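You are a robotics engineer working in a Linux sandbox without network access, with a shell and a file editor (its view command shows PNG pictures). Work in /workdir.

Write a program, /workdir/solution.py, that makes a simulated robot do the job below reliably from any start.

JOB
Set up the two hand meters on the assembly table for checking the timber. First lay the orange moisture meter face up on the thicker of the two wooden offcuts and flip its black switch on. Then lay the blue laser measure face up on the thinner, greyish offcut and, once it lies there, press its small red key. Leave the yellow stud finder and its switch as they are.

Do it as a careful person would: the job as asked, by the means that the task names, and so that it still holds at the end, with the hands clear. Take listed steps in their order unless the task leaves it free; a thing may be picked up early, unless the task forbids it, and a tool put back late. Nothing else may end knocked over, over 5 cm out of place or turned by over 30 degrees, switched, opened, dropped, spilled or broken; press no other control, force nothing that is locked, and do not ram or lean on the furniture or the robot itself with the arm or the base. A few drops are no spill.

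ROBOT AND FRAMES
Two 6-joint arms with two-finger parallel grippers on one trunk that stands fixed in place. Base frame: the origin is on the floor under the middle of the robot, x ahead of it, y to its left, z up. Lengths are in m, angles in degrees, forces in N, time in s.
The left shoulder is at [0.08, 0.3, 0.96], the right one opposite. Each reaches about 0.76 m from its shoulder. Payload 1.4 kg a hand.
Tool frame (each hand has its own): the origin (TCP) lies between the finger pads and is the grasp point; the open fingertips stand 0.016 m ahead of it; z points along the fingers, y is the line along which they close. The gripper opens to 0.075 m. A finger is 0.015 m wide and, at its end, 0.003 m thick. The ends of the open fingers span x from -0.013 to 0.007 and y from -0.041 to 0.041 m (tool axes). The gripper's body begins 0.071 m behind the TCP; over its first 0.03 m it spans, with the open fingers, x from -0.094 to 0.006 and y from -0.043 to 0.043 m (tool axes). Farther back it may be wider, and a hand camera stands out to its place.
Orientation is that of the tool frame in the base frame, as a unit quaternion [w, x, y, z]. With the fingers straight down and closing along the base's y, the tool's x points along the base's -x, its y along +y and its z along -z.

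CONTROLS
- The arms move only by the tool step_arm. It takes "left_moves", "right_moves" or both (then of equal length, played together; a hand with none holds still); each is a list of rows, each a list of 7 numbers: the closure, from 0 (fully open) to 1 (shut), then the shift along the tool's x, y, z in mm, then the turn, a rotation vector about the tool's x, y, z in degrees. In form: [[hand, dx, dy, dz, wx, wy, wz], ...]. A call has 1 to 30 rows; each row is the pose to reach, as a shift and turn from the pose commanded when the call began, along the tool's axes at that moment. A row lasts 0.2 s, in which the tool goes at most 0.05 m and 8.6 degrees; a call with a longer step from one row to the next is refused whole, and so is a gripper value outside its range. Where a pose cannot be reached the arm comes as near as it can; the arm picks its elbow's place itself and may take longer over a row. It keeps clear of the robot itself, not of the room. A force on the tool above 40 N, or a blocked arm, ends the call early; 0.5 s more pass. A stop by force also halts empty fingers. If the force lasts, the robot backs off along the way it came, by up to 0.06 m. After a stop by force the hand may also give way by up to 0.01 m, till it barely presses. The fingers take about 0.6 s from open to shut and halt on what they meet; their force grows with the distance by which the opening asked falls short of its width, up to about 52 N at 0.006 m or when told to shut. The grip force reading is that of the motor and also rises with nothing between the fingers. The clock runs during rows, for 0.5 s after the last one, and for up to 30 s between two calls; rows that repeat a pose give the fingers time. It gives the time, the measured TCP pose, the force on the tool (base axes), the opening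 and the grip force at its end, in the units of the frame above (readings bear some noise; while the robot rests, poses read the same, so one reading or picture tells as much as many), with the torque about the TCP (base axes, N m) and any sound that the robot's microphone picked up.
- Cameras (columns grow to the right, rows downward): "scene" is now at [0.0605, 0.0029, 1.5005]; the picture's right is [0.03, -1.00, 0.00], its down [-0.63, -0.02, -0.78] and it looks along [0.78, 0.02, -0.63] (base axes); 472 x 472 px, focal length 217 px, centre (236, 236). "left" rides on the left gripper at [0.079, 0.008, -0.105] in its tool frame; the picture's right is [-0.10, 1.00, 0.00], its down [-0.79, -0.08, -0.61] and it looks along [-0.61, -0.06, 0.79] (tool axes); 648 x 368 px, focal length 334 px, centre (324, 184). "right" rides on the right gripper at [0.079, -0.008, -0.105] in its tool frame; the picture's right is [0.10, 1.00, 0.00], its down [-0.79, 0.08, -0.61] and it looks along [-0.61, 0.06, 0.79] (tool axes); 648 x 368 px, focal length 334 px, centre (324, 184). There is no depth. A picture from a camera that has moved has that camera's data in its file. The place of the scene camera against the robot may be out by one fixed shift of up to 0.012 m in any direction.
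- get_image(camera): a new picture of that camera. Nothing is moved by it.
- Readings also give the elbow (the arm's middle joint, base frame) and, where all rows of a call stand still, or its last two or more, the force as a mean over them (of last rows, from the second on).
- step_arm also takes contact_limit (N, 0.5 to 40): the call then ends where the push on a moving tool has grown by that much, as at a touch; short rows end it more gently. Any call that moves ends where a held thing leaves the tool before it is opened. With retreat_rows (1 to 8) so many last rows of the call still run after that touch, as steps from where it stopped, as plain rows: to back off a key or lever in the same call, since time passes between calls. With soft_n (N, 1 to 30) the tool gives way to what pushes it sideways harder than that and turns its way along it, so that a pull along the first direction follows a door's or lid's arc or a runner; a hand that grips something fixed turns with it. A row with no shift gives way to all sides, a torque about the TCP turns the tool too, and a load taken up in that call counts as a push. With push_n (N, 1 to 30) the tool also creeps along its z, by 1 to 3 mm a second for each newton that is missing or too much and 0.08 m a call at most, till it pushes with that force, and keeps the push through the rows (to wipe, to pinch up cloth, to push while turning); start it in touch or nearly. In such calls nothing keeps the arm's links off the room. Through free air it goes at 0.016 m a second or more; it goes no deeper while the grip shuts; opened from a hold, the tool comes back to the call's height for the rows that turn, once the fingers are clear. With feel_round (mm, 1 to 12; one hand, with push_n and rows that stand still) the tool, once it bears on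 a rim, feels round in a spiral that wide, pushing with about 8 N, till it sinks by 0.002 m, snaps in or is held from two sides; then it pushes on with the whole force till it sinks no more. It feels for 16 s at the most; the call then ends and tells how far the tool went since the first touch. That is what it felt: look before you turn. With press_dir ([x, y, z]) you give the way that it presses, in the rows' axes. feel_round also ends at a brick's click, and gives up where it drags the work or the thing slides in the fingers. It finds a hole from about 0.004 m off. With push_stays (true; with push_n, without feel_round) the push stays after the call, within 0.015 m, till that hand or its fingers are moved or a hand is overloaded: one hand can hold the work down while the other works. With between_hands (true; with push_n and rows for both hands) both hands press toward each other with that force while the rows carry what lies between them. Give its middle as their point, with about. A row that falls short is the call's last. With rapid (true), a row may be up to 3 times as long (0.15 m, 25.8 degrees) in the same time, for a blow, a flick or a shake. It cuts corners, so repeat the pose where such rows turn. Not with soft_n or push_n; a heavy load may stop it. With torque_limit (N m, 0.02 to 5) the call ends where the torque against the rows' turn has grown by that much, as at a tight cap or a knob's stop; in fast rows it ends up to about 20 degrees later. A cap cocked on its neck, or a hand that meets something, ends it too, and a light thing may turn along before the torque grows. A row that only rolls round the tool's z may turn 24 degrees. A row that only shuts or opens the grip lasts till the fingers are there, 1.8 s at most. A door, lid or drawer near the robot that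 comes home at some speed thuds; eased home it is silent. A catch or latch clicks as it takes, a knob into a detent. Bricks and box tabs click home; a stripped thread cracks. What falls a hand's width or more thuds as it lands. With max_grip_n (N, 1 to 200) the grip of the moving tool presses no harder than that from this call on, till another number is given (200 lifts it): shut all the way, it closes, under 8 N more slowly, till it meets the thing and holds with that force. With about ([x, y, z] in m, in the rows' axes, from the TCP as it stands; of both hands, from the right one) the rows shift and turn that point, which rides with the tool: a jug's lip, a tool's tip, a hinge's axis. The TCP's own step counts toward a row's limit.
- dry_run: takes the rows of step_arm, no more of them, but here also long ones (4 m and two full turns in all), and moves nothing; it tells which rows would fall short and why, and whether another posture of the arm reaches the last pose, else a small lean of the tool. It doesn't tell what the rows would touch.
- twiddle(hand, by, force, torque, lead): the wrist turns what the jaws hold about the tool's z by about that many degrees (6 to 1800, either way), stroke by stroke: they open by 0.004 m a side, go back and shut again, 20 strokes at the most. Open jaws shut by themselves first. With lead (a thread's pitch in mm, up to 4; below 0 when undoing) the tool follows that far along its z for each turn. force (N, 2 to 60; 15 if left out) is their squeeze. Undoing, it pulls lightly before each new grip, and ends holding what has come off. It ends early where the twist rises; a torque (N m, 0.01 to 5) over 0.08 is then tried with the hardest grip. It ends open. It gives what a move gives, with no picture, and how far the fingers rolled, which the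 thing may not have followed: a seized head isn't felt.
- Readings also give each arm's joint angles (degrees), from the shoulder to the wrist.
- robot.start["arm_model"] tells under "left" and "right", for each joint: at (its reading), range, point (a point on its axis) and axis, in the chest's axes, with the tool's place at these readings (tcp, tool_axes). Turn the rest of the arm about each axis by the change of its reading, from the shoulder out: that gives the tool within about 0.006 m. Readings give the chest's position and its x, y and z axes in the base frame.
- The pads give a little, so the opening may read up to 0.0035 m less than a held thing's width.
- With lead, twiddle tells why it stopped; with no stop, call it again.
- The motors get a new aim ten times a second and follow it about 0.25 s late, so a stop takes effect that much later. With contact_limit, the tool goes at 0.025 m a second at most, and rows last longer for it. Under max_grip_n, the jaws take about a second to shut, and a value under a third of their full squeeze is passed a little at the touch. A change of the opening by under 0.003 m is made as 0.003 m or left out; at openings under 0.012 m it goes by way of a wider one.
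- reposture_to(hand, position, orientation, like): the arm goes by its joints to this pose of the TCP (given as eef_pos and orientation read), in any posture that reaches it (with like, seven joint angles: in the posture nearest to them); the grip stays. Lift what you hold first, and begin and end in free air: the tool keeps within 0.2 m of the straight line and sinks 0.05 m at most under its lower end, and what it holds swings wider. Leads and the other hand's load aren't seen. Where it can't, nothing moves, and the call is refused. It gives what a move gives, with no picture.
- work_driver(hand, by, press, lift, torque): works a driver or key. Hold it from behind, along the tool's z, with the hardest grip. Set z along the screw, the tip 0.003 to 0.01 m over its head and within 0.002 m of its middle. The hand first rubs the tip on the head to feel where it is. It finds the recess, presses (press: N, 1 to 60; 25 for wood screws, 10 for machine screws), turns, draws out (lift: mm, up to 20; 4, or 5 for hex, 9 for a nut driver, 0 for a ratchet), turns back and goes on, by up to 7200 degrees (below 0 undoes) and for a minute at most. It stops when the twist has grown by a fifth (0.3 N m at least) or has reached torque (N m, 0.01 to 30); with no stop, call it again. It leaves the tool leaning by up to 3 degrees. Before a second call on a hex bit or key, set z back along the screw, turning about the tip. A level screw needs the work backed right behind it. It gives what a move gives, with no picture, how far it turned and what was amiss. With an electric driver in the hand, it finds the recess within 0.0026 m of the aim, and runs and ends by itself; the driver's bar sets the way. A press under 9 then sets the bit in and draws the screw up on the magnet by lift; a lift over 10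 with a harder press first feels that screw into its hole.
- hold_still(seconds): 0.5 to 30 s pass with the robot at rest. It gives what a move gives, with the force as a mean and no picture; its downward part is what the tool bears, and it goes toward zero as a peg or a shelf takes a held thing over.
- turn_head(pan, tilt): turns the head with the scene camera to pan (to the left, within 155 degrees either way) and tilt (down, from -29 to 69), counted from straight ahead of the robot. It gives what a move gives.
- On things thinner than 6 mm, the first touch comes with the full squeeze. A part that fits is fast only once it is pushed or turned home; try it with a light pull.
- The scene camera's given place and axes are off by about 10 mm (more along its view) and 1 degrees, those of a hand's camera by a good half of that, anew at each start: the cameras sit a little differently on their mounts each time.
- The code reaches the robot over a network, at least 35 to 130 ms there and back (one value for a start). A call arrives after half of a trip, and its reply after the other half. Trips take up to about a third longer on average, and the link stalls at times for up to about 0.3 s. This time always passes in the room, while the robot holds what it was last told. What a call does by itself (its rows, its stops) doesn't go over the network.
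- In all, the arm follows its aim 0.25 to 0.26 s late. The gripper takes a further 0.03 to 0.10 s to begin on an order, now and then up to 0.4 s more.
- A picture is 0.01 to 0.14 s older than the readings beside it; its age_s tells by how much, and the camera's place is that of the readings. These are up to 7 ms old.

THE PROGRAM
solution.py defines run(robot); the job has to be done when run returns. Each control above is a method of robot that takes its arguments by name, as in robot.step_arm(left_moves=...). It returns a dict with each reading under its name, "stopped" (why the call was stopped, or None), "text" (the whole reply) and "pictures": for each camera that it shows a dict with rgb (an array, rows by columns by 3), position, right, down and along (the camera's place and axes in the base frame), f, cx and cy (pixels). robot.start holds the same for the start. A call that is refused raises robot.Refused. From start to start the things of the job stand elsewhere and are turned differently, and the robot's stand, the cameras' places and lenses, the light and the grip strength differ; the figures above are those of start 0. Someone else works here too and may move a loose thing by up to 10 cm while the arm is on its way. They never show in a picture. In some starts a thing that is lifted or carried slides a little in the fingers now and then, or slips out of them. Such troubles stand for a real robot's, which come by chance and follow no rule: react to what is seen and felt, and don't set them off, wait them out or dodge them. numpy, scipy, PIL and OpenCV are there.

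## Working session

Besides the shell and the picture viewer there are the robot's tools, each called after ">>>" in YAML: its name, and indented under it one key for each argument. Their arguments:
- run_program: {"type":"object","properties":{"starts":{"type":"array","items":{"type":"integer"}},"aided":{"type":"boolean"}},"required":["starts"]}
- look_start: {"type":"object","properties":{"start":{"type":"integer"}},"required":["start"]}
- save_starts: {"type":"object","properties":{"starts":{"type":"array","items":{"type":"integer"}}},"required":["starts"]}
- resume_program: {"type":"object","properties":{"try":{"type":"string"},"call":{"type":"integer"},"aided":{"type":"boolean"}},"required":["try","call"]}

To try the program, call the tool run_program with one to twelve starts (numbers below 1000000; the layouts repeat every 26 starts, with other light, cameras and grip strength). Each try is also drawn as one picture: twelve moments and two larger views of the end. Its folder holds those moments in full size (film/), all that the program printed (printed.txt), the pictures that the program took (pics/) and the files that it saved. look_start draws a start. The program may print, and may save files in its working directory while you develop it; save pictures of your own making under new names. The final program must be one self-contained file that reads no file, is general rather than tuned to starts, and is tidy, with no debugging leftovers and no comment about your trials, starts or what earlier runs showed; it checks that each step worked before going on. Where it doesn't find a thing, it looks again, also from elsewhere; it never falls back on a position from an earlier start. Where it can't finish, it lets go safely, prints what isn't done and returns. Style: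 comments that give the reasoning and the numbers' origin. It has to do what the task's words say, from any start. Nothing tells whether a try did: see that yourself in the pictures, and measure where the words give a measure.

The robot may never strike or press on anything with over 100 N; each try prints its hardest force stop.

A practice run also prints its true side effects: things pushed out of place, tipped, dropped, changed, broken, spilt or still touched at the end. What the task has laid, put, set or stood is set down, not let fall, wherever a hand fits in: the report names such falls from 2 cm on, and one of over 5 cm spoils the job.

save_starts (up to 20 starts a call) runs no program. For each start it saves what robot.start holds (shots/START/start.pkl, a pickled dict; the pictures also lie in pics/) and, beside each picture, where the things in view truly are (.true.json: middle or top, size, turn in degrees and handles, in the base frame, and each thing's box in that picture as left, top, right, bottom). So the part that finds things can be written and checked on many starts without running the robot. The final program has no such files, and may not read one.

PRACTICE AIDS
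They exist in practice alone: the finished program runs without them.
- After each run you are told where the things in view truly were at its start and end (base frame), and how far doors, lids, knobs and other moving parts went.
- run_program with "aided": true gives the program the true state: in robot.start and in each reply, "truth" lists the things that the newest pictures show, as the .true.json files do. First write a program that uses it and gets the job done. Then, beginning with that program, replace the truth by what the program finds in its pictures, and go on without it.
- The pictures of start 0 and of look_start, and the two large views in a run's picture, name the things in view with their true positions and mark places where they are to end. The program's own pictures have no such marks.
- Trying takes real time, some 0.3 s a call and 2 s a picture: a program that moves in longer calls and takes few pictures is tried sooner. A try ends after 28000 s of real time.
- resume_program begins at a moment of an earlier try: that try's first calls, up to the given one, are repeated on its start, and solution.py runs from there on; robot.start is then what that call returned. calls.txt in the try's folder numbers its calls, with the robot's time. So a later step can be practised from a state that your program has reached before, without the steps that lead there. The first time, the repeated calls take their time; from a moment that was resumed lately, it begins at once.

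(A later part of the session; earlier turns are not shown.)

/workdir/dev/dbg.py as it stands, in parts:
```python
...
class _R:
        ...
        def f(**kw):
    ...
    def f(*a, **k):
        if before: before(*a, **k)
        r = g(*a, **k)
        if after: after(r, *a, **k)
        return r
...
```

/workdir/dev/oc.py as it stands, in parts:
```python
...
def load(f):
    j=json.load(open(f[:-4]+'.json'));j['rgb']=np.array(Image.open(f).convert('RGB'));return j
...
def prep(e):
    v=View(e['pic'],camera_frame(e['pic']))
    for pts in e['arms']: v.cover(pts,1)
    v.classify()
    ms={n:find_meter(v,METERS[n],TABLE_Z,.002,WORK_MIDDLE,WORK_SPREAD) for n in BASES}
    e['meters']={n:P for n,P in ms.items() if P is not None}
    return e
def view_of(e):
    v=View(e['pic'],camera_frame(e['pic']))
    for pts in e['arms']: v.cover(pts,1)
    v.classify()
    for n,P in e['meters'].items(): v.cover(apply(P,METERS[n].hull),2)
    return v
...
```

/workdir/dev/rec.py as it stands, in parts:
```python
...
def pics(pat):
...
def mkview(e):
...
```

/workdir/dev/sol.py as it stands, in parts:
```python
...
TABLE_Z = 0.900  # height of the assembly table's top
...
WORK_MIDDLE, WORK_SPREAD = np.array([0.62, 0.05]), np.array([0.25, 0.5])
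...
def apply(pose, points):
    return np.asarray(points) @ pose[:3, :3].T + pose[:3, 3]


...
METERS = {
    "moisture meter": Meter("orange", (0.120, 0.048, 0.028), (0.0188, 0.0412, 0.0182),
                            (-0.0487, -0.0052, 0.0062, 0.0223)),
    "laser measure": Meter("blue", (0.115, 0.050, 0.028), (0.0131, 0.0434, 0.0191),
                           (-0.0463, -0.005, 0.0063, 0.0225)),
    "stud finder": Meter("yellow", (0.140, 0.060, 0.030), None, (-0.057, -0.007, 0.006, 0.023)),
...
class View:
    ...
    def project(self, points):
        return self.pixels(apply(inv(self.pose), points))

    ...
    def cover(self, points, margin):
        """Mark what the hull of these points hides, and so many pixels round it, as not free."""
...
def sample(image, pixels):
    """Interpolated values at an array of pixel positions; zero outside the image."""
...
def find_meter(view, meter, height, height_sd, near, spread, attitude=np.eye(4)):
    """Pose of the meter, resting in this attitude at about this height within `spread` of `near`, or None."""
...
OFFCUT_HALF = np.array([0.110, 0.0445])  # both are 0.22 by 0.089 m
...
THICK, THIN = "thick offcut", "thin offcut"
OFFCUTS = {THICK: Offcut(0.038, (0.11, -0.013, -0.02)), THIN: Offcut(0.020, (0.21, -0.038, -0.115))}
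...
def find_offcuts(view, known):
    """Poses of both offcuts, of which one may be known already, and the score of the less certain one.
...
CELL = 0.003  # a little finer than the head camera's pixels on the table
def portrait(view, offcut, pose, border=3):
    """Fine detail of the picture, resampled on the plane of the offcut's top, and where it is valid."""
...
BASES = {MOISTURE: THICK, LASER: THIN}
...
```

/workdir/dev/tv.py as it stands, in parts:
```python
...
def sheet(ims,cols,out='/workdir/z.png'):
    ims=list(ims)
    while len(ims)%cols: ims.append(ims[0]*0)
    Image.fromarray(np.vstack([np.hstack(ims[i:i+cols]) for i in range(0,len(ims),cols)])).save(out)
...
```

```bash
cd /workdir/dev && sed -n 285,335p p4.py; cat dbg.py; cat t40.py
```

```text
        for name, pose in meters.items():
            for base, offcut in OFFCUTS.items():
                if on_top(lifted(view, pose, offcut), found[base], 0.0):
                    meters[name] = lifted(view, pose, offcut)
            found.setdefault(name, meters[name])
        # These two matter only as obstacles. The stud finder is in the way only between the offcuts, and looking
        # nowhere else keeps the yellow dust cloth from passing for it.
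        if from_head:
            right, left = sorted(found[base][1, 3] for base in OFFCUTS)
            finder = find_meter(view, METERS[FINDER], TABLE_Z, 0.002, (WORK_MIDDLE[0], (left + right) / 2),
                                (WORK_SPREAD[0], (left - right) / 2 + 0.02))
            for name, pose in ((FINDER, finder), (DETECTOR, find_detector(view, found[THICK][:3, 3]))):
                if pose is not None:
                    found.setdefault(name, pose)

    def survey(self):
        """Find everything afresh, with both arms out of the way."""
        for arm in self.arms:
            arm.park(obstacles(self.world))
        found = {}
        for view, from_head in self.overviews():
            self.spot(view, from_head, found)
            missing = [name for name in (THICK, THIN, MOISTURE, LASER) if name not in found]
            if not missing:
                break
        else:
            raise Setback(f"the {missing[0]} is not in sight")
        self.world = found
        if self.front is None:
            corners = lattice([-1, 1], [-1, 1], [0])
            self.front = min(apply(pose, corners * half)[:, 0].min() for pose, half in obstacles(found))

    def look(self, arm, name, measure, tolerance):
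        """Measure the meter from the hand, and shift the whole scene to agree with what this hand sees.

        A shift within the tolerance is put down to the cameras' error; a larger one means that the meter was moved.
        """
        view, meter, expected, error = arm.view(), METERS[name], self.world[name], arm.error
        seen = measure(view, meter, expected)
        if seen is None:
            raise Setback(f"the {name} is not where it was seen before")
        floors = TABLE_Z + np.array([0] + [offcut.height for offcut in OFFCUTS.values()])
        pose = arm.level(meter, seen, floors[np.argmin(np.abs(floors - apply(expected, meter.hull)[:, 2].min()))])
        view.pose = pose @ inv(seen) @ view.pose
        shift = (apply(pose, meter.middle) - apply(expected, meter.middle)) * (1, 1, 0)
        if np.linalg.norm(shift) > tolerance:
            arm.error = error
            raise Setback(f"the {name} has been moved")
        self.view, self.world[name] = view, pose
        if abs(pose[2, 3] - expected[2, 3]) < 0.005 and pose[2, 2] > 0.999:  # it lies as the head camera supposed
            self.scene_shift += shift


# ======== development logging ========
import pickle as _pk, time as _tm, traceback as _tb
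np.set_printoptions(precision=1, suppress=True, linewidth=200)
_LOG = open("log.txt", "w"); _REC = []; _TR = {}; _N = [0]; _J = []
_NM = {'moisture meter': MOISTURE, 'laser measure': LASER, 'stud finder': FINDER, 'stud offcut': THICK, 'floor plank offcut': THIN, 'smoke detector': DETECTOR}
def _p(*a): print(*a, file=_LOG, flush=True)
def _tr(n):
    t = _TR.get(n)
    return '' if t is None else 'T[%.3f %.3f %.3f y%.0f t%s]' % (*t['centre'], wrap((t.get('yaw') or 0) + (0 if 'offcut' in n else 90)), t.get('tilt'))
def _ps(P): return '(%.3f %.3f %.3f y%.0f up %.0f)' % (*P[:3, 3], yaw_of(P), np.degrees(np.arccos(np.clip(P[2, 2], -1, 1))))
class _R:
    def __init__(s, r): s.r = r; s.start = r.start; s.Refused = r.Refused
    def __getattr__(s, k):
        def f(**kw):
            r = getattr(s.r, k)(**kw); _N[0] += 1; st = None
            if k == 'get_image':
                for t in r.get('truth') or []: _TR[_NM.get(t['name'], t['name'])] = t
                j = _J[0]; a = {x.hand: x for x in j.arms}.get(kw['camera'])
                st = dict(world=dict(j.world), shift=j.scene_shift.copy(), who=[x.name for x in _tb.extract_stack()[-7:-1]], arm=a and dict(pose=a.pose(), mount=a.mount, gap=a.gap(), reading=a.reading()))
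            _REC.append((_N[0], k, kw, r, st))
            snd = [l.strip() for l in r['text'].split('\n') if 'heard' in l]
            if r.get('stopped') or snd: _p('      !!', _N[0], r.get('stopped'), snd)
            return r
        return f
def _wrap(cls, name, after=None, before=None):
    g = globals()[name] if cls is None else getattr(cls, name)
    def f(*a, **k):
        if before: before(*a, **k)
        r = g(*a, **k)
        if after: after(r, *a, **k)
        return r
    if cls is None: globals()[name] = f
    else: setattr(cls, name, f)
def _fol(r, s, path, lift=0.0):
    m = s.pose(); d = (m - path[-1])[:3, 3] * 1000
    _p('      #%d %s %s n%d lift %.1f miss' % (_N[0], s.hand[0], _tb.extract_stack()[-3].name + '<' + _tb.extract_stack()[-4].name, len(path), lift), d, 'D %.3f gap %.1f' % (joints(s.hand, s.reading())[1], s.gap() * 1000))
_wrap(Arm, 'follow', _fol)
_wrap(Arm, 'set_opening', lambda r, s, o: _p('      #%d grip %.0f -> %.1f' % (_N[0], o * 1000, s.gap() * 1000)))
_wrap(Job, 'survey', lambda r, s: _p('SURVEY #%d shift' % _N[0], s.scene_shift * 1000, *['\n   %s %s %s' % (n[:5], _ps(P), _tr(n)) for n, P in s.world.items()]))
def _rt(r, *a, **k):
    if r is None: return _p('  plan None')
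    _p('  plan cost %.1f' % r.cost, r.arm.hand, 'grip', r.grip[:3, 3] * 1000, 'tilt %.0f lean %.0f' % (np.degrees(np.arcsin(r.grip[0, 2])), np.degrees(np.arcsin(np.clip(r.grip[2, 1], -1, 1)))), 'skew %.0f open %.0f goal' % (np.degrees(np.linalg.norm(difference(r.pick, r.grip)[3:])), r.opening * 1000), _ps(r.goal))
_wrap(None, 'plan_move', _rt)
_wrap(None, 'refine_meter', lambda r, *a, **k: _p('    fit #%d q %.2f seen %.2f' % (_N[0], r[1], r[2]), _ps(r[0])))
_wrap(None, 'find_offcuts', lambda r, *a, **k: _p('    OFFCUTS q %.2f' % r[1], *[_ps(P) for P in r[0].values()]))
_wrap(None, 'follow_offcut', lambda r, v, o, P, *a, **k: _p('    follow q %.2f' % r[1], (r[0] - P)[:2, 3] * 1000))
_wrap(None, 'check_offcut', lambda r, v, o, P: _p('    CHECK #%d q %.2f' % (_N[0], r[1]), r[0][:2] * 1000, _ps(P), _tr(THICK if o.height > .03 else THIN)))
_wrap(None, 'digit_contrast', lambda r, *a: _p('  DIGITS %.2f' % r))
_wrap(None, 'lever_lean', lambda r, *a, **k: _p('  LEVER', r, _TR.get(MOISTURE, {}).get('now'), _TR.get('moisture meter switch', {}).get('now')))
_wrap(Job, 'look', lambda r, s, a, n, *x, **k: _p('    look', _ps(s.world[n]), _tr(n), 'E', (a.pose() - a.reading())[:3, 3] * 1000, Rotation.from_matrix(a.pose()[:3, :3] @ a.reading()[:3, :3].T).as_rotvec(degrees=True)))
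_wrap(Arm, 'anchor', lambda r, s, P: _p('      ANCHOR #%d' % _N[0], s.aim_known, (s.reading() - P)[:3, 3] * 1000))
def _si(s, m): Exception.__init__(s, m); _p('SETBACK #%d' % _N[0], m, _tr(MOISTURE), _tr(LASER))
Setback.__init__ = _si
_wrap(Job, '__init__', lambda r, s, *a: _J.append(s))
for _n in ('pick', 'touch_down', 'lay_aside', 'work_lever', 'press_key'): _wrap(Job, _n, None, lambda *a, _n=_n, **k: _p('  >>', _n))
_run = run
def run(robot):
    t = _tm.process_time()
    try: _run(_R(robot))
    finally:
        _p('END cpu %.0f' % (_tm.process_time() - t)); _pk.dump((robot.start, _REC), open('rec.pkl', 'wb'))
from rec import *
pat=sys.argv[1];ns=[int(x) for x in sys.argv[2:]]
ims=[]
for e in pics(pat):
    if e['n'] in ns:
        im=up(e['pic']['rgb']).copy() if e['cam']!='scene' else cv2.resize(e['pic']['rgb'][150:334,74:398],None,fx=2,fy=2,interpolation=cv2.INTER_CUBIC)
        cv2.putText(im,'%s %d'%(e['run'][-3:],e['n']),(5,20),0,.7,(255,0,0),2)
        ims.append(cv2.resize(im,None,fx=.66,fy=.66,interpolation=cv2.INTER_AREA))
sheet(ims,min(3,len(ims)))
```

```bash
cd /workdir && grep -vE "^      #" runs/040_start265/log.txt | cut -c1-170 | head -90; cd dev; python3 t40.py 040_start265 4 22 24 26 66 68
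```

```text
    OFFCUTS q 0.80 (0.596 -0.295 0.900 y173 up 0) (0.520 0.128 0.900 y109 up 0)
SURVEY #6 shift [0. 0. 0.] 
   thick (0.596 -0.295 0.900 y173 up 0)  
   thin  (0.520 0.128 0.900 y109 up 0)  
   moist (0.655 -0.170 0.900 y166 up 0)  
   laser (0.538 -0.050 0.900 y20 up 0)  
   stud  (0.746 -0.178 0.900 y-68 up 0)  
   smoke (0.626 -0.505 0.900 y0 up 0) 
  plan cost 2.3 right grip [ 0.  0. 19.] tilt -46 lean 0 skew 0 open 75 goal (0.596 -0.295 0.938 y173 up 0)
    fit #8 q 0.84 seen 1.00 (0.635 -0.153 0.905 y167 up 2)
    fit #8 q 0.84 seen 1.00 (0.635 -0.153 0.905 y167 up 2)
    look (0.632 -0.152 0.900 y167 up 0)  E [-0.  -0.  -3.3] [0.6 1.4 0. ]
  plan cost 2.1 right grip [10.  0. 19.] tilt -40 lean 0 skew 0 open 75 goal (0.574 -0.276 0.938 y173 up 0)
  >> pick
    fit #10 q 0.94 seen 1.00 (0.633 -0.151 0.901 y167 up 1)
    look (0.633 -0.152 0.900 y167 up 0)  E [ 0.   0.  -4.1] [0.3 1.  0. ]
    CHECK #15 q 0.72 [0. 0.] (0.575 -0.277 0.900 y173 up 0) 
  >> touch_down
    follow q 0.06 [0. 0.]
    follow q 0.59 [0. 0.]
    OFFCUTS q 0.48 (0.801 -0.018 0.900 y88 up 0) (0.498 0.146 0.900 y109 up 0)
    follow q -0.02 [0. 0.]
    follow q 0.59 [-8.5 -2.9]
    OFFCUTS q 0.37 (0.624 0.208 0.900 y96 up 0) (0.489 0.143 0.900 y109 up 0)
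    follow q 0.05 [0. 0.]
    follow q 0.58 [8.5 2.9]
    OFFCUTS q 0.44 (0.802 -0.013 0.900 y88 up 0) (0.506 0.149 0.900 y109 up 0)
SETBACK #36 the thick offcut is not in sight  
    follow q 0.08 [0. 0.]
    follow q 0.59 [0. 0.]
    OFFCUTS q 0.37 (0.629 0.212 0.900 y96 up 0) (0.498 0.146 0.900 y109 up 0)
    follow q 0.04 [0. 0.]
    follow q 0.59 [-8.5 -2.9]
    OFFCUTS q 0.31 (0.656 0.132 0.900 y10 up 0) (0.489 0.143 0.900 y109 up 0)
    follow q 0.10 [0. 0.]
    follow q 0.59 [11.3  3.9]
    OFFCUTS q 0.41 (0.590 -0.280 0.900 y173 up 0) (0.509 0.150 0.900 y109 up 0)
SETBACK #50 the thick offcut is not in sight  
    follow q 0.01 [0. 0.]
    follow q 0.60 [0. 0.]
    OFFCUTS q 0.39 (0.581 -0.276 0.900 y176 up 0) (0.498 0.146 0.900 y109 up 0)
    follow q 0.04 [0. 0.]
    follow q 0.60 [-8.5 -2.9]
    OFFCUTS q 0.41 (0.787 0.153 0.900 y12 up 0) (0.489 0.143 0.900 y109 up 0)
    follow q 0.06 [0. 0.]
    follow q 0.59 [11.3  3.9]
    OFFCUTS q 0.41 (0.803 -0.013 0.900 y87 up 0) (0.509 0.150 0.900 y109 up 0)
SETBACK #64 the thick offcut is not in sight  
    follow q 0.03 [0. 0.]
    follow q 0.60 [0. 0.]
    OFFCUTS q 0.44 (0.790 -0.017 0.900 y90 up 0) (0.498 0.146 0.900 y109 up 0)
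    follow q 0.40 [-46.6  14.5]
    follow q 0.58 [-8.5 -2.9]
SURVEY #68 shift [-22.  18.   0.] 
   thick (0.528 -0.262 0.900 y173 up 0)  
   thin  (0.489 0.143 0.900 y109 up 0)  
   moist (0.564 -0.275 0.938 y174 up 0)  
   laser (0.507 -0.033 0.900 y21 up 0)  
   stud  (0.723 -0.159 0.899 y97 up 0)  
   smoke (0.598 -0.482 0.900 y0 up 0) 
    fit #70 q 0.87 seen 1.00 (0.574 -0.275 0.937 y174 up 0)
    fit #70 q 0.86 seen 1.00 (0.574 -0.275 0.937 y174 up 0)
    look (0.574 -0.275 0.938 y174 up 0)  E [-0.  0. -3.] [-0.1  1.3 -0. ]
  LEVER -24.0 None None
  >> work_lever
    fit #72 q 0.94 seen 0.47 (0.574 -0.275 0.938 y174 up 0)
    look (0.575 -0.275 0.938 y174 up 0)  E [-0.   0.  -3.1] [0.5 0.7 0. ]
    fit #88 q 0.89 seen 1.00 (0.574 -0.275 0.938 y175 up 0)
    fit #88 q 0.89 seen 1.00 (0.574 -0.275 0.938 y175 up 0)
    look (0.574 -0.274 0.938 y175 up 0)  E [ 0.  -0.  -2.8] [0.4 1.2 0. ]
  LEVER 25.0 None None
    follow q 0.67 [9.3 1.9]
    follow q 0.56 [11.3  3.9]
SURVEY #92 shift [-12.4  18.7   0. ] 
   thick (0.547 -0.260 0.900 y173 up 0)  
   thin  (0.510 0.148 0.900 y109 up 0)  
   moist (0.583 -0.274 0.938 y174 up 0)  
   laser (0.525 -0.032 0.900 y21 up 0)  
   stud  (0.747 -0.159 0.899 y88 up 0)  
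   smoke (0.617 -0.490 0.900 y0 up 0) 
  plan cost 5.3 left grip [ 0.  0. 19.] tilt 46 lean 0 skew 9 open 75 goal (0.510 0.148 0.920 y-71 up 0)
    fit #94 q 0.08 seen 1.00 (0.523 -0.043 0.899 y35 up 1)
    fit #94 q 0.88 seen 1.00 (0.526 -0.055 0.915 y21 up 3)
    look (0.522 -0.050 0.900 y21 up 0)  E [ 0.  -0.  -9.2] [2.4 1.9 0. ]
  plan cost 5.7 left grip [ 0.  0. 19.] tilt 46 lean 0 skew 9 open 75 goal (0.507 0.129 0.920 y-71 up 0)
  >> pick
    fit #96 q 0.46 seen 0.83 (0.521 -0.054 0.897 y23 up 2)
    fit #96 q 0.47 seen 0.83 (0.521 -0.054 0.897 y23 up 2)
    look (0.519 -0.053 0.900 y23 up 0)  E [-0.  0. -6.] [ 1.8  2.4 -0. ]
    CHECK #101 q 0.50 [12.5  4.3] (0.503 0.127 0.900 y109 up 0) 
```

```bash
cd /workdir/dev && grep -n "^def \|^class " p1.py && sed -n '/^def sharp_detail/,/^def check_offcut/p' p1.py
```

```text
32:def frame(rot=None, pos=(0, 0, 0)):
40:def turn(axis, degrees):
44:def nudge(six):
49:def apply(pose, points):
53:def flat(x, y, z, yaw):
57:def about(point, rot):
62:def yaw_of(pose):
66:def roll_of(pose):
70:def wrap(degrees, period=360.0):
74:def lattice(xs, ys, zs):
78:def shifted(poses, shift):
84:def backed(poses, distance):
89:def rounded_box(size, radius, centre):
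108:def lever_points(lean):
112:def key_points():
118:class Meter:
185:def camera_frame(picture):
194:class View:
275:def sample(image, pixels):
284:def slopes_of(image):
288:def flat_poses(states):
297:def climb(score, start, spread, rounds=8, count=70):
314:def meter_layers(view, meter):
323:def meter_score(view, meter, layers, poses):
338:def outline(view, local, points, step=5.0):
362:def find_edges(view, inner, pixels, normals, reach):
382:def refine_meter(view, meter, pose, height_sd, lean_sd):
428:def find_meter(view, meter, height, height_sd, near, spread, attitude=np.eye(4)):
464:def survey_meter(view, meter, expected):
485:def track_meter(view, meter, expected):
503:def lever_lean(view, pose):
518:def digit_contrast(view, meter, pose):
541:def finger(points, side, gap):
545:def fit_mount(pictures, nominal):
588:class Offcut:
605:def sample_on(view, image, states, points):
612:def sharp_detail(view):
622:def rim_steps(inside, outside):
630:def rim_clarity(means):
635:def offcut_seeds(view, detail):
672:def edge_score(view, detail, offcut, states):
688:def top_score(view, offcut, states):
709:def fit_offcut(view, detail, offcut, seed):
720:def find_offcuts(view, known):
741:def portrait(view, offcut, pose, border=3):
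751:def follow_offcut(view, offcut, pose, detail, known):
771:def rim_strength(view, offcut, states):
791:def check_offcut(view, offcut, pose):
802:def find_detector(view, near):
def sharp_detail(view):
    """Tones less their mean within 2 pixels, in units of a faint rim, and `free` as a fourth channel.

    Wood on wood can have hardly any contrast, but a rim is sharp and straight, whereas shade is soft.
    """
    tone, free = view.tone @ TO_TONE, view.free[..., None]
    around = cv2.GaussianBlur(tone * free, (0, 0), 2) / (cv2.GaussianBlur(view.free, (0, 0), 2)[..., None] + 1e-4)
    return np.dstack([(tone - around) / np.float32([0.04, 0.02, 0.02]), free])


def rim_steps(inside, outside):
    """Steps in detail, each cut down to a length of under one, and as a fourth channel whether they are seen."""
    steps, seen = inside - outside, np.minimum(inside[..., 3], outside[..., 3]) > 0.99
    steps *= (seen / np.sqrt(1 + np.einsum("...k,...k", steps, steps)))[..., None]
    steps[..., 3] = seen
    return steps


def rim_clarity(means):
    """From the mean of the steps along a line, up to two fifths of it hidden: 1 if they agree, near 0 for grain."""
    return np.sqrt(np.einsum("...k,...k", means[..., :3], means[..., :3])) / means[..., 3].clip(0.6)


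def offcut_seeds(view, detail):
    """The twelve likeliest rectangles of an offcut's size, as (x, y, z, yaw) of a top halfway between the two heights.

    They have four clear sides, no lines within and a tone somewhere near the offcuts'. Sides add up by their roots, so
    that four faint ones beat one or two stark ones. The picture is resampled from straight above and turned in steps
    of 4 degrees, so that the sides run along rows and columns.
    """
    cell, tries = 0.004, []
    half = np.round(OFFCUT_HALF / cell).astype(int)
    off_tone = (view.tone @ TO_TONE - (OFFCUTS[THICK].tone + OFFCUTS[THIN].tone) / 2) / (0.25, 0.04, 0.09)
    woody = np.where(view.free > 0, np.exp(-0.5 * (off_tone ** 2).sum(2)), 0.5).astype(np.float32)
    lens = np.array([[view.f, 0, view.centre[0]], [0, view.f, view.centre[1]], [0, 0, 1]])
    for yaw in range(0, 180, 4):
        pose = flat(*WORK_MIDDLE, TABLE_Z + 0.03, yaw)
        reach = np.abs(pose[:2, :2].T) @ WORK_SPREAD + OFFCUT_HALF - 0.04
        grid = pose @ np.array([[cell, 0, -reach[0]], [0, cell, -reach[1]], [0, 0, 0], [0, 0, 1]])
        fine, wood = (cv2.warpPerspective(image, lens @ (inv(view.pose) @ grid)[:3], (2 * reach / cell).astype(int),
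                                          flags=cv2.INTER_LINEAR | cv2.WARP_INVERSE_MAP) for image in (detail, woody))
        sides, within = 0.0, 0.0
        for axis, along in enumerate(np.eye(2, dtype=int)):
            steps = rim_steps(np.roll(fine, 1, axis), np.roll(fine, -1, axis))
            clarity = rim_clarity(cv2.blur(steps, 1 + along * (2 * half - 4)))
            sides += sum(np.roll(np.sqrt(clarity), side * half[1 - axis], axis) for side in (-1, 1)) / 4
            within += cv2.blur(clarity, 1 + (1 - along) * (2 * half - 8)) / 2
        scores = sides ** 2 - 0.5 * within + 0.5 * cv2.blur(wood, 2 * half - 3)
        rows, columns = np.nonzero(scores == cv2.dilate(scores, np.ones((5, 5))))
        spots = np.c_[columns, rows, np.ones(len(rows))] @ grid[:3].T
        peaks = scores[rows, columns] * (np.abs(spots[:, :2] - WORK_MIDDLE) < WORK_SPREAD - 0.05).all(1)
        tries += [(peaks[k], np.r_[spots[k], yaw]) for k in np.argsort(-peaks)[:12]]
    seeds = []
    for _, seed in sorted(tries, key=lambda entry: -entry[0]):  # three at most on one thing, or a stark one has them all
        apart = np.array([np.linalg.norm(seed[:2] - other[:2]) for other in seeds])
        if (apart > 0.012).all() and (apart < 0.1).sum() < 3:
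            seeds.append(seed)
    return seeds[:12]


def edge_score(view, detail, offcut, states):
    """For each state, how clearly the edges of the offcut's top and foot show (up to 1).

    A side's foot counts where that side is seen, fully from two pixels (0.008 m) on. That keeps the near end's foot
    from passing for its top edge.
    """
    across = 0.004 * OUTWARD[:, None]
    upper, lower = (np.sqrt(rim_clarity(rim_steps(*(sample_on(view, detail, states, rim + way * across)
                                                    for way in (-1, 1))).mean(2)))
                    for rim in (RIM + offcut.height * UP, RIM))
    eye = (inv(flat_poses(states)) @ view.pose)[:, :3, 3]
    shown = (eye @ OUTWARD.T - np.abs(OUTWARD[:, :2]) @ OFFCUT_HALF) / eye[:, 2:] * offcut.height
    weights = 0.7 * (shown / 0.008).clip(0, 1)
    return ((upper.sum(1) + (weights * lower).sum(1)) / (4 + weights.sum(1))) ** 2


def top_score(view, offcut, states):
    """For each state, how well the top shows as one even tone that ends at the rim (up to 1).

    Samples just outside the rim are compared with the top's own tone rather than with a fixed one. The divisors are
    the spreads of tone that light and grain give.
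    """
    outward = np.broadcast_to(OUTWARD[:, None], RIM.shape)
    rim, outward = (np.vstack([*points[::2, 1::3], *points[1::2, ::2]]) for points in (RIM, outward))
    points, n = np.vstack([rim + 0.005 * outward, rim - 0.005 * outward, FACE[::2]]) + offcut.height * UP, len(rim)
    tone, seen = sample_on(view, view.tone, states, points) @ TO_TONE, sample_on(view, view.free, states, points) > 0.99
    weight = seen[:, n:] * np.exp(-0.5 * (((tone[:, n:] - offcut.tone) / (0.15, 0.03, 0.04)) ** 2).sum(2)) + 1e-9
    own = (tone[:, n:] * weight[..., None]).sum(1) / weight.sum(1, keepdims=True)
    apart = (((tone - own[:, None]) / (0.07, 0.025, 0.03)) ** 2).sum(2)
    unlike = apart / (1 + apart)
    both = seen[:, :n] & seen[:, n:2 * n]
    edge = (both * (unlike[:, :n] - unlike[:, n:2 * n])).sum(1) / np.maximum(both.sum(1), 0.4 * n)
    patchy = (seen * unlike)[:, n:].sum(1) / np.maximum(seen[:, n:].sum(1), 1)
    off_tone = (((own - offcut.tone) / (0.12, 0.03, 0.035)) ** 2).sum(1)
    return edge - 0.4 * patchy - 0.5 * off_tone / (3 + off_tone)


def fit_offcut(view, detail, offcut, seed):
    """Score and pose of the offcut near a seed. The height is left a little free, as the camera's is out too."""
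    def score(states):
        return edge_score(view, detail, offcut, states) + 0.5 * top_score(view, offcut, states) \
            - 0.02 * ((states[:, 2] - TABLE_Z) / 0.004) ** 2

    x, y, _ = seed[:3] + view.along_ray(seed[:3], TABLE_Z + offcut.height)
    state, quality = climb(score, (x, y, TABLE_Z, seed[3]), [0.004, 0.004, 0.003, 1.5], rounds=6)
    return quality, shifted(flat(*state), view.along_ray(state[:3], TABLE_Z))


def find_offcuts(view, known):
    """Poses of both offcuts, of which one may be known already, and the score of the less certain one.

    Light can shift their tones against the table's by as much as they differ, so they are told apart against each
    other: in any one picture the thick one is yellower than the thin, greyish one by about 0.1.
    """
    detail, options = sharp_detail(view), []
    seeds = offcut_seeds(view, detail)
    for name, offcut in OFFCUTS.items():
        fits = [(1.5, known[name])] if name in known else [fit_offcut(view, detail, offcut, seed) for seed in seeds]
        tones = [sample(view.tone, view.project(apply(pose, FACE + offcut.height * UP))) @ TO_TONE for _, pose in fits]
        options.append([(*fit, np.median(tone[:, 2])) for fit, tone in zip(fits, tones)])
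    pairs = [(a + b + 0.2 * np.tanh((yellow - grey) / 0.05), {THICK: thick, THIN: thin}, min(a, b))
             for a, thick, yellow in options[0] for b, thin, grey in options[1]
             if np.linalg.norm((thick - thin)[:2, 3]) > OFFCUT_HALF[0]]  # any nearer, and both fits are of one thing
    return max(pairs, key=lambda pair: pair[0], default=(0, known, 0))[1:]


CELL = 0.003  # a little finer than the head camera's pixels on the table


def portrait(view, offcut, pose, border=3):
    """Fine detail of the picture, resampled on the plane of the offcut's top, and where it is valid."""
    xs, ys = (CELL * np.arange(-n, n + 1) for n in np.round(OFFCUT_HALF / CELL) + border)
    pixels = view.project(apply(pose, np.stack(np.meshgrid(xs, ys, offcut.height), -1)[:, :, 0]))
    seen = (sample(view.free, pixels) > 0.99).astype(np.float32)
    tone = sample(view.tone, pixels) @ TO_TONE / np.float32([0.06, 0.03, 0.03]) * seen[..., None]
    around = cv2.GaussianBlur(tone, (0, 0), 3) / (cv2.GaussianBlur(seen, (0, 0), 3)[..., None] + 1e-4)
    return np.tanh(tone - around) * seen[..., None], seen


def follow_offcut(view, offcut, pose, detail, known):
    """Where the offcut's portrait matches, up to 0.12 m from this pose, and how well (correlation).

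    The table's own grain gives chance matches of up to a third, so a new place has to beat that clearly.
    """
    reach, options = round(0.12 / CELL), []
    for yaw in (0, -5, 5, -10, 10, -16, 16):
        turned = pose @ flat(0, 0, 0, yaw)
        area, seen = portrait(view, offcut, turned, 3 + reach)
        common, own, found = (cv2.matchTemplate(image, template, cv2.TM_CCORR) for image, template in (
            (area, detail), (seen, (detail ** 2).sum(2)), ((area ** 2).sum(2), known)))
        match = common / (np.sqrt((own * found).clip(0)) + 0.1 * (detail ** 2).sum() + 1e-6)
        row, column = np.unravel_index(match.argmax(), match.shape)
        moved = turned @ frame(pos=(CELL * (column - reach), CELL * (row - reach), 0))
        options.append((match.max() - 0.003 * abs(yaw), moved, match.max()))
        if yaw == 0:  # the old place wins unless it is clearly beaten
            options.append((max(match[reach, reach] + 0.12, 0.4), pose, match[reach, reach]))
    return max(options, key=lambda option: option[0])[1:]


def rim_strength(view, offcut, states):
    """For each pose of the offcut: how clearly the weaker of its two long edges shows."""
    local = inv(view.pose) @ flat_poses(states)
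    weakest = np.inf
    for side in (-1, 1):
        edge = np.linspace((-1, side, 1), (1, side, 1), 56) * (*OFFCUT_HALF, offcut.height)
        points = edge @ local[:, :3, :3].transpose(0, 2, 1) + local[:, None, :3, 3]
        pixels = view.pixels(points)
        way = np.gradient(pixels, axis=1)
        length = np.linalg.norm(way, axis=2, keepdims=True) + 1e-9
        across = 2.5 * way[..., ::-1] * (1, -1) / length
        seen = np.minimum(sample(view.free, pixels + across), sample(view.free, pixels - across)) > 0.99
        weight = length * (seen & (points[..., 2] > 0.02))[..., None]
        step = (sample(view.tone, pixels + across) - sample(view.tone, pixels - across)) @ TO_TONE / (0.05, 0.02, 0.02)
        # Each step counts by its direction in tone, hardly by its size: along a true edge they all agree.
        step /= np.sqrt(1 + (step ** 2).sum(2, keepdims=True))
        weakest = np.minimum(weakest, np.linalg.norm((weight * step).sum(1), axis=1) / (weight.sum((1, 2)) + 25))
    return weakest


def check_offcut(view, offcut, pose):
```

View /workdir/z.png

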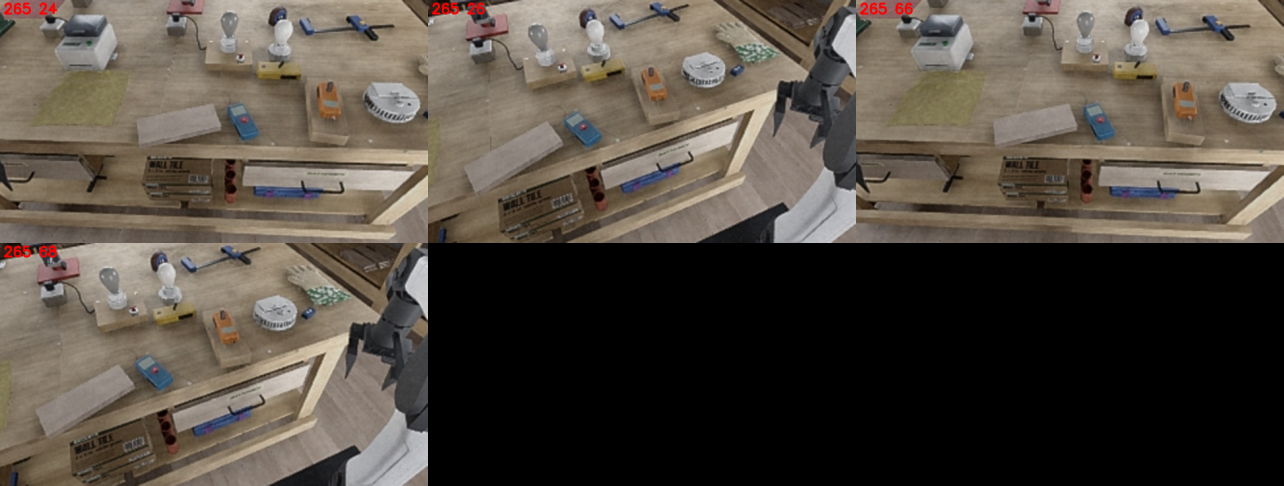

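```bash
cd /workdir/dev && cat rec.py; cat oc.py; cat t70.py; sed -n 185,312p p1.py; sed -n 580,611p p1.py
```

```text
from sol import *
import pickle,glob,sys,time
from tv import objT,draw,sheet
from PIL import Image
np.set_printoptions(precision=3,suppress=True,linewidth=170)
NM={'moisture meter':MOISTURE,'laser measure':LASER,'stud finder':FINDER,'stud offcut':THICK,'floor plank offcut':THIN,'smoke detector':DETECTOR}
def pics(pat):
    for d in sorted(glob.glob('/workdir/runs/'+pat)):
        try: start,R=pickle.load(open(d+'/rec.pkl','rb'))
        except FileNotFoundError: continue
        tr={}
        for n,k,kw,r,st in R:
            if k=='get_image':
                tr=dict(tr);tr.update({NM.get(t['name'],t['name']):t for t in r.get('truth') or []})
                yield dict(run=d.split('/')[-1],n=n,cam=kw['camera'],pic=r['pictures'][kw['camera']],tr=tr,**st)
def mkview(e):
    if e['cam']=='scene': v=View(e['pic'],shifted(camera_frame(e['pic']),e['shift']))
    else:
        a=e['arm'];M=a['mount']
        if M is None:
            v=View(e['pic'],camera_frame(e['pic']));M=fit_mount(v,inv(a['reading'])@v.pose)
        v=View(e['pic'],a['pose']@M)
        for p in(finger(FINGER_HULL,-1,a['gap']),finger(FINGER_HULL,1,a['gap']),PALM): v.cover(apply(a['pose'],p),3)
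    v.classify();return v
def up(im): return np.ascontiguousarray(im[::-1,::-1])
from rec import *
import json,sol,os,re
cv2.setNumThreads(1)
def load(f):
    j=json.load(open(f[:-4]+'.json'));j['rgb']=np.array(Image.open(f).convert('RGB'));return j
def truth(n):
    t=json.load(open('/workdir/shots/%d/pics/000_scene.true.json'%n));t=t if isinstance(t,list) else t.get('things',t)
    return {NM[x['name']]:x for x in t if x['name'] in NM}
def prep(e):
    v=View(e['pic'],camera_frame(e['pic']))
    for pts in e['arms']: v.cover(pts,1)
    v.classify()
    ms={n:find_meter(v,METERS[n],TABLE_Z,.002,WORK_MIDDLE,WORK_SPREAD) for n in BASES}
    e['meters']={n:P for n,P in ms.items() if P is not None}
    return e
def view_of(e):
    v=View(e['pic'],camera_frame(e['pic']))
    for pts in e['arms']: v.cover(pts,1)
    v.classify()
    for n,P in e['meters'].items(): v.cover(apply(P,METERS[n].hull),2)
    return v
if __name__=='__main__':
    L={};E=[]
    for d in sorted(glob.glob('/workdir/shots/*')):
        n=int(d.split('/')[-1]);t=truth(n);l=L.setdefault(n%26,{})
        for k,x in t.items():
            if k in l and np.abs(np.array(l[k]['centre'])-x['centre']).max()>.003: print('differs',n,k,l[k]['centre'],x['centre'])
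            l.setdefault(k,x)
        s=pickle.load(open(d+'/start.pkl','rb'))
        class R: start=s
        E.append(dict(id='s%d'%n,lay=n%26,pic=s['pictures']['scene'],arms=[p for h in HANDS for p in Arm(R,h).silhouette()]))
    seen=set()
    for d in sorted(glob.glob('/workdir/runs/0*_start*'))[::-1]:
        n=int(d.split('start')[-1]);F=sorted(glob.glob(d+'/pics/*_scene.png'))
        if n in seen or int(d.split('/')[-1][:3])<12 or len(F)<2: continue
        seen.add(n)
        for f in F[1:(4 if n in(265,269) else 2)]:
            if int(f.split('/')[-1][:3])<15: E.append(dict(id='r%d_%s'%(n,f.split('/')[-1][:3]),lay=n%26,pic=load(f),arms=[]))
    print(len(E),{k:[n for n in(THICK,THIN,MOISTURE,LASER) if n not in l] for k,l in L.items() if not all(n in l for n in(THICK,THIN,MOISTURE,LASER))})
    for e in E: e['tr']=L[e['lay']]
    from multiprocessing import Pool
    E=Pool(2).map(prep,E);pickle.dump(E,open('oc.pkl','wb'))
    d=np.array([[e['meters'][n][:2,3]-e['tr'][n]['centre'][:2] if n in e['meters'] else [np.nan]*2 for n in BASES] for e in E])
    print(np.nanmean(d,0),np.nanstd(d,0),np.isnan(d[...,0]).sum(0),[(e['id'],x.round(3).tolist()) for e,x in zip(E,d) if np.linalg.norm(x[0]-x[1])>.025])
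from oc import *
if not os.path.exists('oc3.pkl'):
    E=pickle.load(open('oc.pkl','rb'));R=pickle.load(open('oc1.pkl','rb'));L={e['lay']:e['tr'] for e in E}
    E=[e for e,r in zip(E,R) if r[THIN]['vis']>.8];C=[]
    for d in sorted(glob.glob('/workdir/runs/0*_start*'))[::-1]:
        n=int(d.split('start')[-1]);F=sorted(glob.glob(d+'/pics/*_scene.png'))
        if int(d.split('/')[-1][:3])>=29 and n!=269: C.append(dict(id='e%d'%n,lay=n%26,pic=load(F[-1]),arms=[],tr=L[n%26]))
    from multiprocessing import Pool
    C=Pool(2).map(prep,C);pickle.dump(E+C,open('oc3.pkl','wb'))
E=pickle.load(open('oc3.pkl','rb'))
def err(e,n,P):
    sh=np.mean([e['meters'][m][:2,3]-e['tr'][m]['centre'][:2] for m in BASES],0) if e['id'][0]!='e' else 0;t=e['tr'][n]
    d=inv(flat(*(np.array(t['centre'][:2])+sh),.9,t['yaw']))@P;return np.r_[d[:2,3]*1000,wrap(yaw_of(d),180)]
def one(e):
    v=view_of(e);t=time.process_time();P,q=find_offcuts(v,{});t=time.process_time()-t
    for n in P: v.cover(apply(P[n],OFFCUTS[n].hull),1)
    return dict(P=P,q=q,t=t,f=find_offcuts(v,{THIN:P[THIN]})[1] if 'f' in sys.argv else 0)
if __name__=='__main__':
    from multiprocessing import Pool
    A=Pool(2).map(one,E,4);pickle.dump(A,open('oc4.pkl','wb'));print(len(E),'cpu',np.median([a['t'] for a in A]))
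    for kind in 'sre':
        K=[k for k,e in enumerate(E) if e['id'][0]==kind];q=np.array([A[k]['q'] for k in K])
        print(kind,len(K),'q',np.percentile(q,[0,2,10,50]),[E[K[i]]['id'] for i in np.argsort(q)[:3]],'false',np.percentile([A[k]['f'] for k in K],[50,90,100]))
        for n in OFFCUTS:
            e=np.array([err(E[k],n,A[k]['P'][n]) for k in K]);bad=(np.abs(e)>((18,16,4) if kind!='e' else (40,35,5))).any(1)
            print('  ',n,e[~bad].std(0),[(E[K[i]]['id'],e[i].round().tolist(),round(float(q[i]),2)) for i in np.where(bad)[0]])
def camera_frame(picture):
    axes = np.c_[picture["right"], picture["down"], picture["along"]]
    return frame(Rotation.from_matrix(axes).as_matrix(), picture["position"])


FLOOR = 12                   # added to pixel values before the logarithm, so that grain in the dark stays small
BURNT = np.log(249 + FLOOR)  # a channel this near to 255 is overexposed


class View:
    """A picture with its camera's pose. `free` marks the pixels that nothing known, such as the robot, hides."""

    def __init__(self, picture, pose):
        self.pose = pose
        self.rgb = picture["rgb"].astype(np.float32)
        self.f = picture["f"]
        self.centre = np.array([picture["cx"], picture["cy"]]) - 0.5
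        self.logs = np.log(cv2.GaussianBlur(self.rgb, (0, 0), 0.6) + FLOOR)
        self.free = np.zeros(self.rgb.shape[:2], np.float32)
        self.free[3:-3, 3:-3] = 1

    def classify(self):
        """Map how surely each pixel is orange, blue, yellow, red or dark.

        Colours are taken as log ratios to the table's wood in the same picture, which cancels exposure and colour
        cast. Each threshold lies between the tone of a paint and that of its nearest look-alike, mostly bare wood.
        The pale maps, with thresholds half as high, take in paint that glare has bleached; they are too loose to
        find a meter by, but they put its outline at the rim and not where the glare begins.
        """
        spots = np.stack(np.meshgrid(np.arange(0.48, 0.8, 0.005), np.arange(-0.4, 0.45, 0.005), TABLE_Z), -1)
        pixels = self.project(spots.reshape(-1, 3))
        seen = sample(self.logs, pixels)[sample(self.free, pixels) > 0.99]
        # The wood is about 0.10 redder than green and 0.18 greener than blue; the bounds leave room for any cast.
        tint = -np.diff(seen, axis=1)
        woody = (np.abs(tint - (0.10, 0.18)) < (0.13, 0.16)).all(1) & (seen[:, 0] < BURNT)
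        if woody.sum() > 60:
            self.wood = np.median(seen[woody], axis=0)
        else:
            self.wood = np.median(self.logs) + np.array([0.10, 0.0, -0.18])
        self.tone = self.logs - self.wood.astype(np.float32)
        red, green, blue = np.moveaxis(self.tone, 2, 0)
        if (seen[:, 0] > BURNT).sum() > 0.15 * len(seen):
            # A burnt-out channel reads too low and would make orange look like wood. On both, red runs ahead of
            # green about as green does of blue, so it is restored from the channels below it.
            burnt = self.logs > BURNT
            np.maximum(green, blue, out=green, where=burnt[..., 1])
            np.maximum(red, green + 0.9 * (green - blue).clip(0) * ~burnt[..., 1], out=red, where=burnt[..., 0])
        warm, yellow = red - green, green - blue
        is_red = expit((warm - 0.12) / 0.03) * expit((0.5 * warm - 0.24 - yellow) / 0.03)
        cold = -warm - 0.3 * yellow
        is_blue = expit((cold - 0.27) / 0.02)
        # Glare bleaches orange but also brightens it, whereas shade warms the wood but darkens it.
        glow = warm - 0.4 * np.minimum(yellow, 0.3) + 0.25 * np.clip(red, -0.3, 0.12)
        not_red = expit((yellow + 0.15 - 0.5 * warm) / 0.03)
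        self.maps = {
            "orange": expit((glow - 0.085) / 0.012) * not_red,
            "blue": is_blue,
            "pale orange": expit((glow - 0.035) / 0.012) * not_red,
            "pale blue": expit((cold - 0.145) / 0.02),
            "yellow": expit((yellow - 1.2 * warm - 0.13) / 0.02) * expit((0.15 - warm) / 0.02) * expit(yellow / 0.03),
            "red": is_red,
            "dark": expit((-green - 0.3) / 0.08) * expit(-yellow / 0.03) * (1 - is_blue) * (1 - is_red),
        }

    def pixels(self, in_camera):
        return in_camera[..., :2] / np.maximum(in_camera[..., 2:], 0.01) * self.f + self.centre

    def project(self, points):
        return self.pixels(apply(inv(self.pose), points))

    def on_level(self, pixel, z):
        """The point at height z that this pixel shows."""
        ray = self.pose[:3, :3] @ np.r_[(pixel - self.centre) / self.f, 1.0]
        return self.pose[:3, 3] + ray * (z - self.pose[2, 3]) / min(ray[2], -1e-3)

    def along_ray(self, point, z):
        """Shift that takes the point to height z along its line of sight."""
        ray = point - self.pose[:3, 3]
        return ray * (z - point[2]) / ray[2]

    def cover(self, points, margin):
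        """Mark what the hull of these points hides, and so many pixels round it, as not free."""
        local = apply(inv(self.pose), points)
        local = local[local[:, 2] > 0.012]
        if len(local) > 2:
            hull = cv2.convexHull(self.pixels(local).clip(-4000, 4000).astype(np.int32))
            cv2.fillConvexPoly(self.free, hull, 0)
            cv2.polylines(self.free, [hull], True, 0, 2 * margin + 1)


def sample(image, pixels):
    """Interpolated values at an array of pixel positions; zero outside the image."""
    pixels = pixels.astype(np.float32)
    shape = pixels.shape[:-1]
    pixels = pixels.reshape(-1, shape[-1], 2)
    values = cv2.remap(image, pixels, None, cv2.INTER_LINEAR, borderMode=cv2.BORDER_CONSTANT)
    return values.reshape(shape + image.shape[2:])


def slopes_of(image):
    return np.dstack([cv2.Sobel(image, -1, 1, 0), cv2.Sobel(image, -1, 0, 1)]) / 8


def flat_poses(states):
    """Poses for rows of (x, y, z, yaw)."""
    poses = np.tile(np.eye(4), (len(states), 1, 1))
    c, s = np.cos(np.radians(states[:, 3])), np.sin(np.radians(states[:, 3]))
    poses[:, 0, 0], poses[:, 0, 1], poses[:, 1, 0], poses[:, 1, 1] = c, -s, s, c
    poses[:, :3, 3] = states[:, :3]
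    return poses


def climb(score, start, spread, rounds=8, count=70):
    """Cross-entropy search for the state with the highest score."""
    rng = np.random.default_rng(0)
    best, shape = np.array(start, float), np.diag(spread)
    for _ in range(rounds):
        states = best + rng.standard_normal((count, len(best))) @ shape
        states[0] = best
        scores = score(states)
        elite = states[np.argsort(-scores)[:count // 7]]
        spread_now = (elite - best).T @ (elite - best) / len(elite)
        shape = np.linalg.cholesky(0.7 * spread_now + 0.15 * shape.T @ shape + 1e-14 * np.eye(len(best))).T
        best = elite[0]
    return best, scores.max()


# ---------------------------------------------------------------- finding the meters
    return nominal @ inv(nudge(state))


# ---------------------------------------------------------------- finding the offcuts

OFFCUT_HALF = np.array([0.110, 0.0445])  # both are 0.22 by 0.089 m


class Offcut:
    """An offcut's thickness and the usual tone of its top against the table's."""

    def __init__(self, height, tone):
        self.height, self.tone = height, np.array(tone)
        self.hull = rounded_box((*2 * OFFCUT_HALF, height), 0.0, UP * height / 2)


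THICK, THIN = "thick offcut", "thin offcut"
OFFCUTS = {THICK: Offcut(0.038, (0.11, -0.013, -0.02)), THIN: Offcut(0.020, (0.21, -0.038, -0.115))}
TO_TONE = np.array([[1 / 3, 1, 0], [1 / 3, -1, 1], [1 / 3, 0, -1]], np.float32)  # log ratios: brighter, redder, yellower
OUTWARD = np.array([(1, 0, 0), (0, 1, 0), (-1, 0, 0), (0, -1, 0)])               # from each of the four sides
# Points along each side of an offcut's foot, and all over its underside.
RIM = (OUTWARD[:, None] + np.cross(UP, OUTWARD)[:, None] * np.linspace(-0.86, 0.86, 16)[:, None]) * (*OFFCUT_HALF, 0)
FACE = lattice(np.linspace(-0.09, 0.09, 9), np.linspace(-0.025, 0.025, 3), [0])


def sample_on(view, image, states, points):
    """The image's values at points that ride on a thing, for each of its states (x, y, z, yaw)."""
    local = inv(view.pose) @ flat_poses(states)
    pixels = view.pixels(points.reshape(-1, 3) @ local[:, :3, :3].transpose(0, 2, 1) + local[:, None, :3, 3])
    return sample(image, pixels).reshape((len(states),) + points.shape[:-1] + image.shape[2:])
```

```bash
cd /workdir/dev && cat > t71.py <<'E'
from rec import *
pat=sys.argv[1]
E=[e for e in pics(pat) if e['cam']=='scene']
print([(e['n'],e['shift'].round(3).tolist()) for e in E])
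ims=[]
for e in E[:3]:
    v=mkview(e)
    ms={n:find_meter(v,METERS[n],TABLE_Z,.002,WORK_MIDDLE,WORK_SPREAD) for n in BASES}
    for n,P in ms.items(): v.cover(apply(P,METERS[n].hull),2)
    P=e['world'].get(THICK)
    if P is None: P=find_offcuts(v,{})[0][THICK]
    print(e['n'],P[:3,3])
    d,s=portrait(v,OFFCUTS[THICK],P,15)
    xs,ys=(CELL*np.arange(-n,n+1) for n in np.round(OFFCUT_HALF/CELL)+15)
    px=v.project(apply(P,np.stack(np.meshgrid(xs,ys,OFFCUTS[THICK].height),-1)[:,:,0]))
    rgb=sample(v.rgb,px).clip(0,255).astype(np.uint8)
    for im in(rgb,(128+127*d).astype(np.uint8)):
        im=cv2.resize(im,None,fx=5,fy=5,interpolation=cv2.INTER_NEAREST)
        cv2.rectangle(im,(77,77),(im.shape[1]-77,im.shape[0]-77),(255,0,0),1)
        ims.append(im)
sheet(ims,2)
E
OMP_NUM_THREADS=1 python3 t71.py 040_start265
```

```text
[(6, [0.0, 0.0, 0.0]), (24, [-0.022, 0.018, 0.0]), (26, [-0.022, 0.018, 0.0]), (28, [-0.022, 0.018, 0.0]), (38, [-0.022, 0.018, 0.0]), (40, [-0.022, 0.018, 0.0]), (42, [-0.022, 0.018, 0.0]), (52, [-0.022, 0.018, 0.0]), (54, [-0.022, 0.018, 0.0]), (56, [-0.022, 0.018, 0.0]), (66, [-0.022, 0.018, 0.0]), (68, [-0.022, 0.018, 0.0]), (92, [-0.012, 0.019, 0.0]), (121, [-0.019, -0.002, 0.0]), (137, [-0.009, 0.004, 0.0])]
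6 [ 0.596 -0.295  0.9  ]
24 [ 0.575 -0.277  0.9  ]
26 [ 0.575 -0.277  0.9  ]
```

View /workdir/z.png

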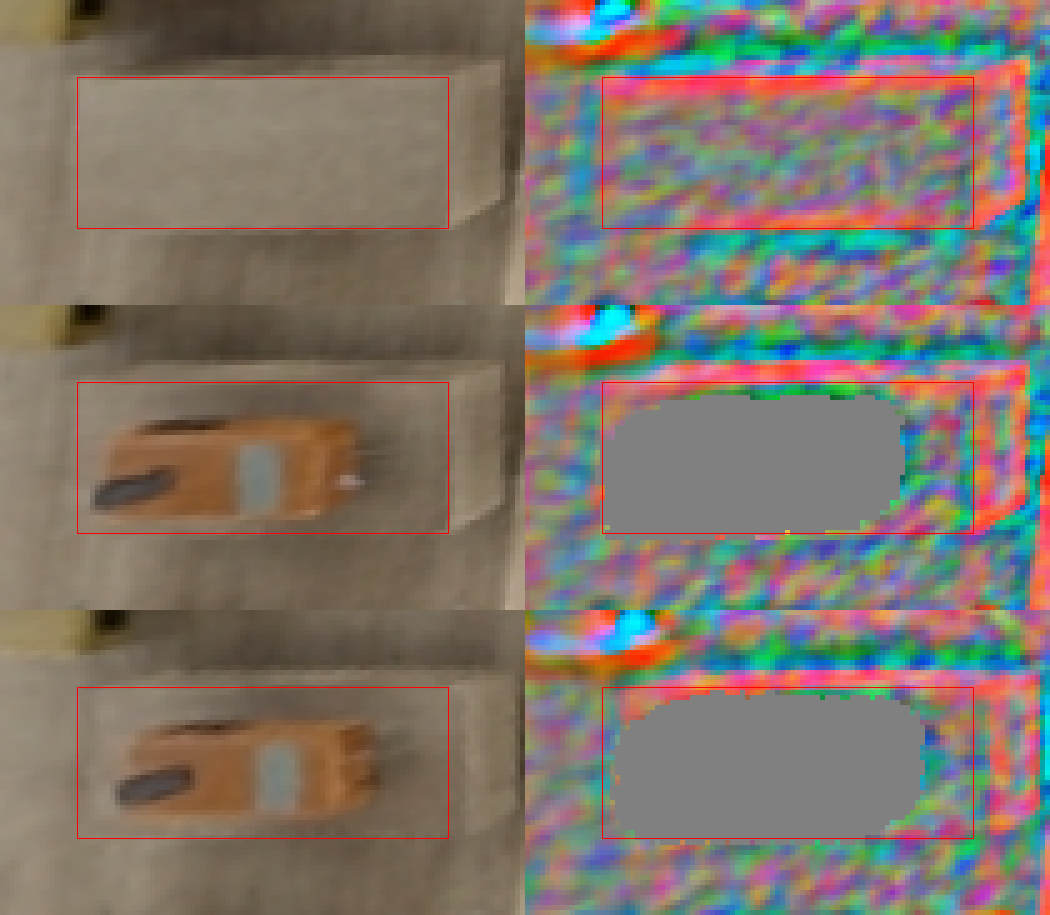

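```bash
cd /workdir/dev && mkdir -p old/v11 && cp p1.py p2.py p3.py p4.py old/v11/ && cat > t72.py <<'E'
from oc import *
def build(d):
    n=int(d.split('start')[-1]);F=sorted(glob.glob(d+'/pics/*_scene.png'))[1:]
    P=[load(f) for f in F];P=[(f,p) for f,p in zip(F,P) if np.abs(np.array(p['along'])-P[0]['along']).max()<.004]
    if len(P)<2: return None
    P=P[:2]+P[2:][-1:]
    es=[prep(dict(id='%s_%s'%(d.split('/')[-1],f.split('/')[-1][:3]),pic=p,arms=[])) for f,p in P]
    poses,q=find_offcuts(view_of(es[0]),{})
    return dict(n=n,es=es,poses=poses,q=q)
if __name__=='__main__':
    D=[d for d in sorted(glob.glob('/workdir/runs/0*_start*')) if int(d.split('/')[-1][:3])>=18]
    D=list({d.split('start')[-1]:d for d in D}.values());print(len(D),flush=True)
    from multiprocessing import Pool
    R=[r for r in Pool(2).map(build,D,2) if r];pickle.dump(R,open('fo.pkl','wb'));print(len(R),np.sort([r['q'] for r in R])[:6])
E
time OMP_NUM_THREADS=1 python3 t72.py
```

```text
74
74 [0.797 0.811 0.829 0.841 0.853 0.874]
real	3m40.713s
user	6m14.257s
sys	0m5.178s
```

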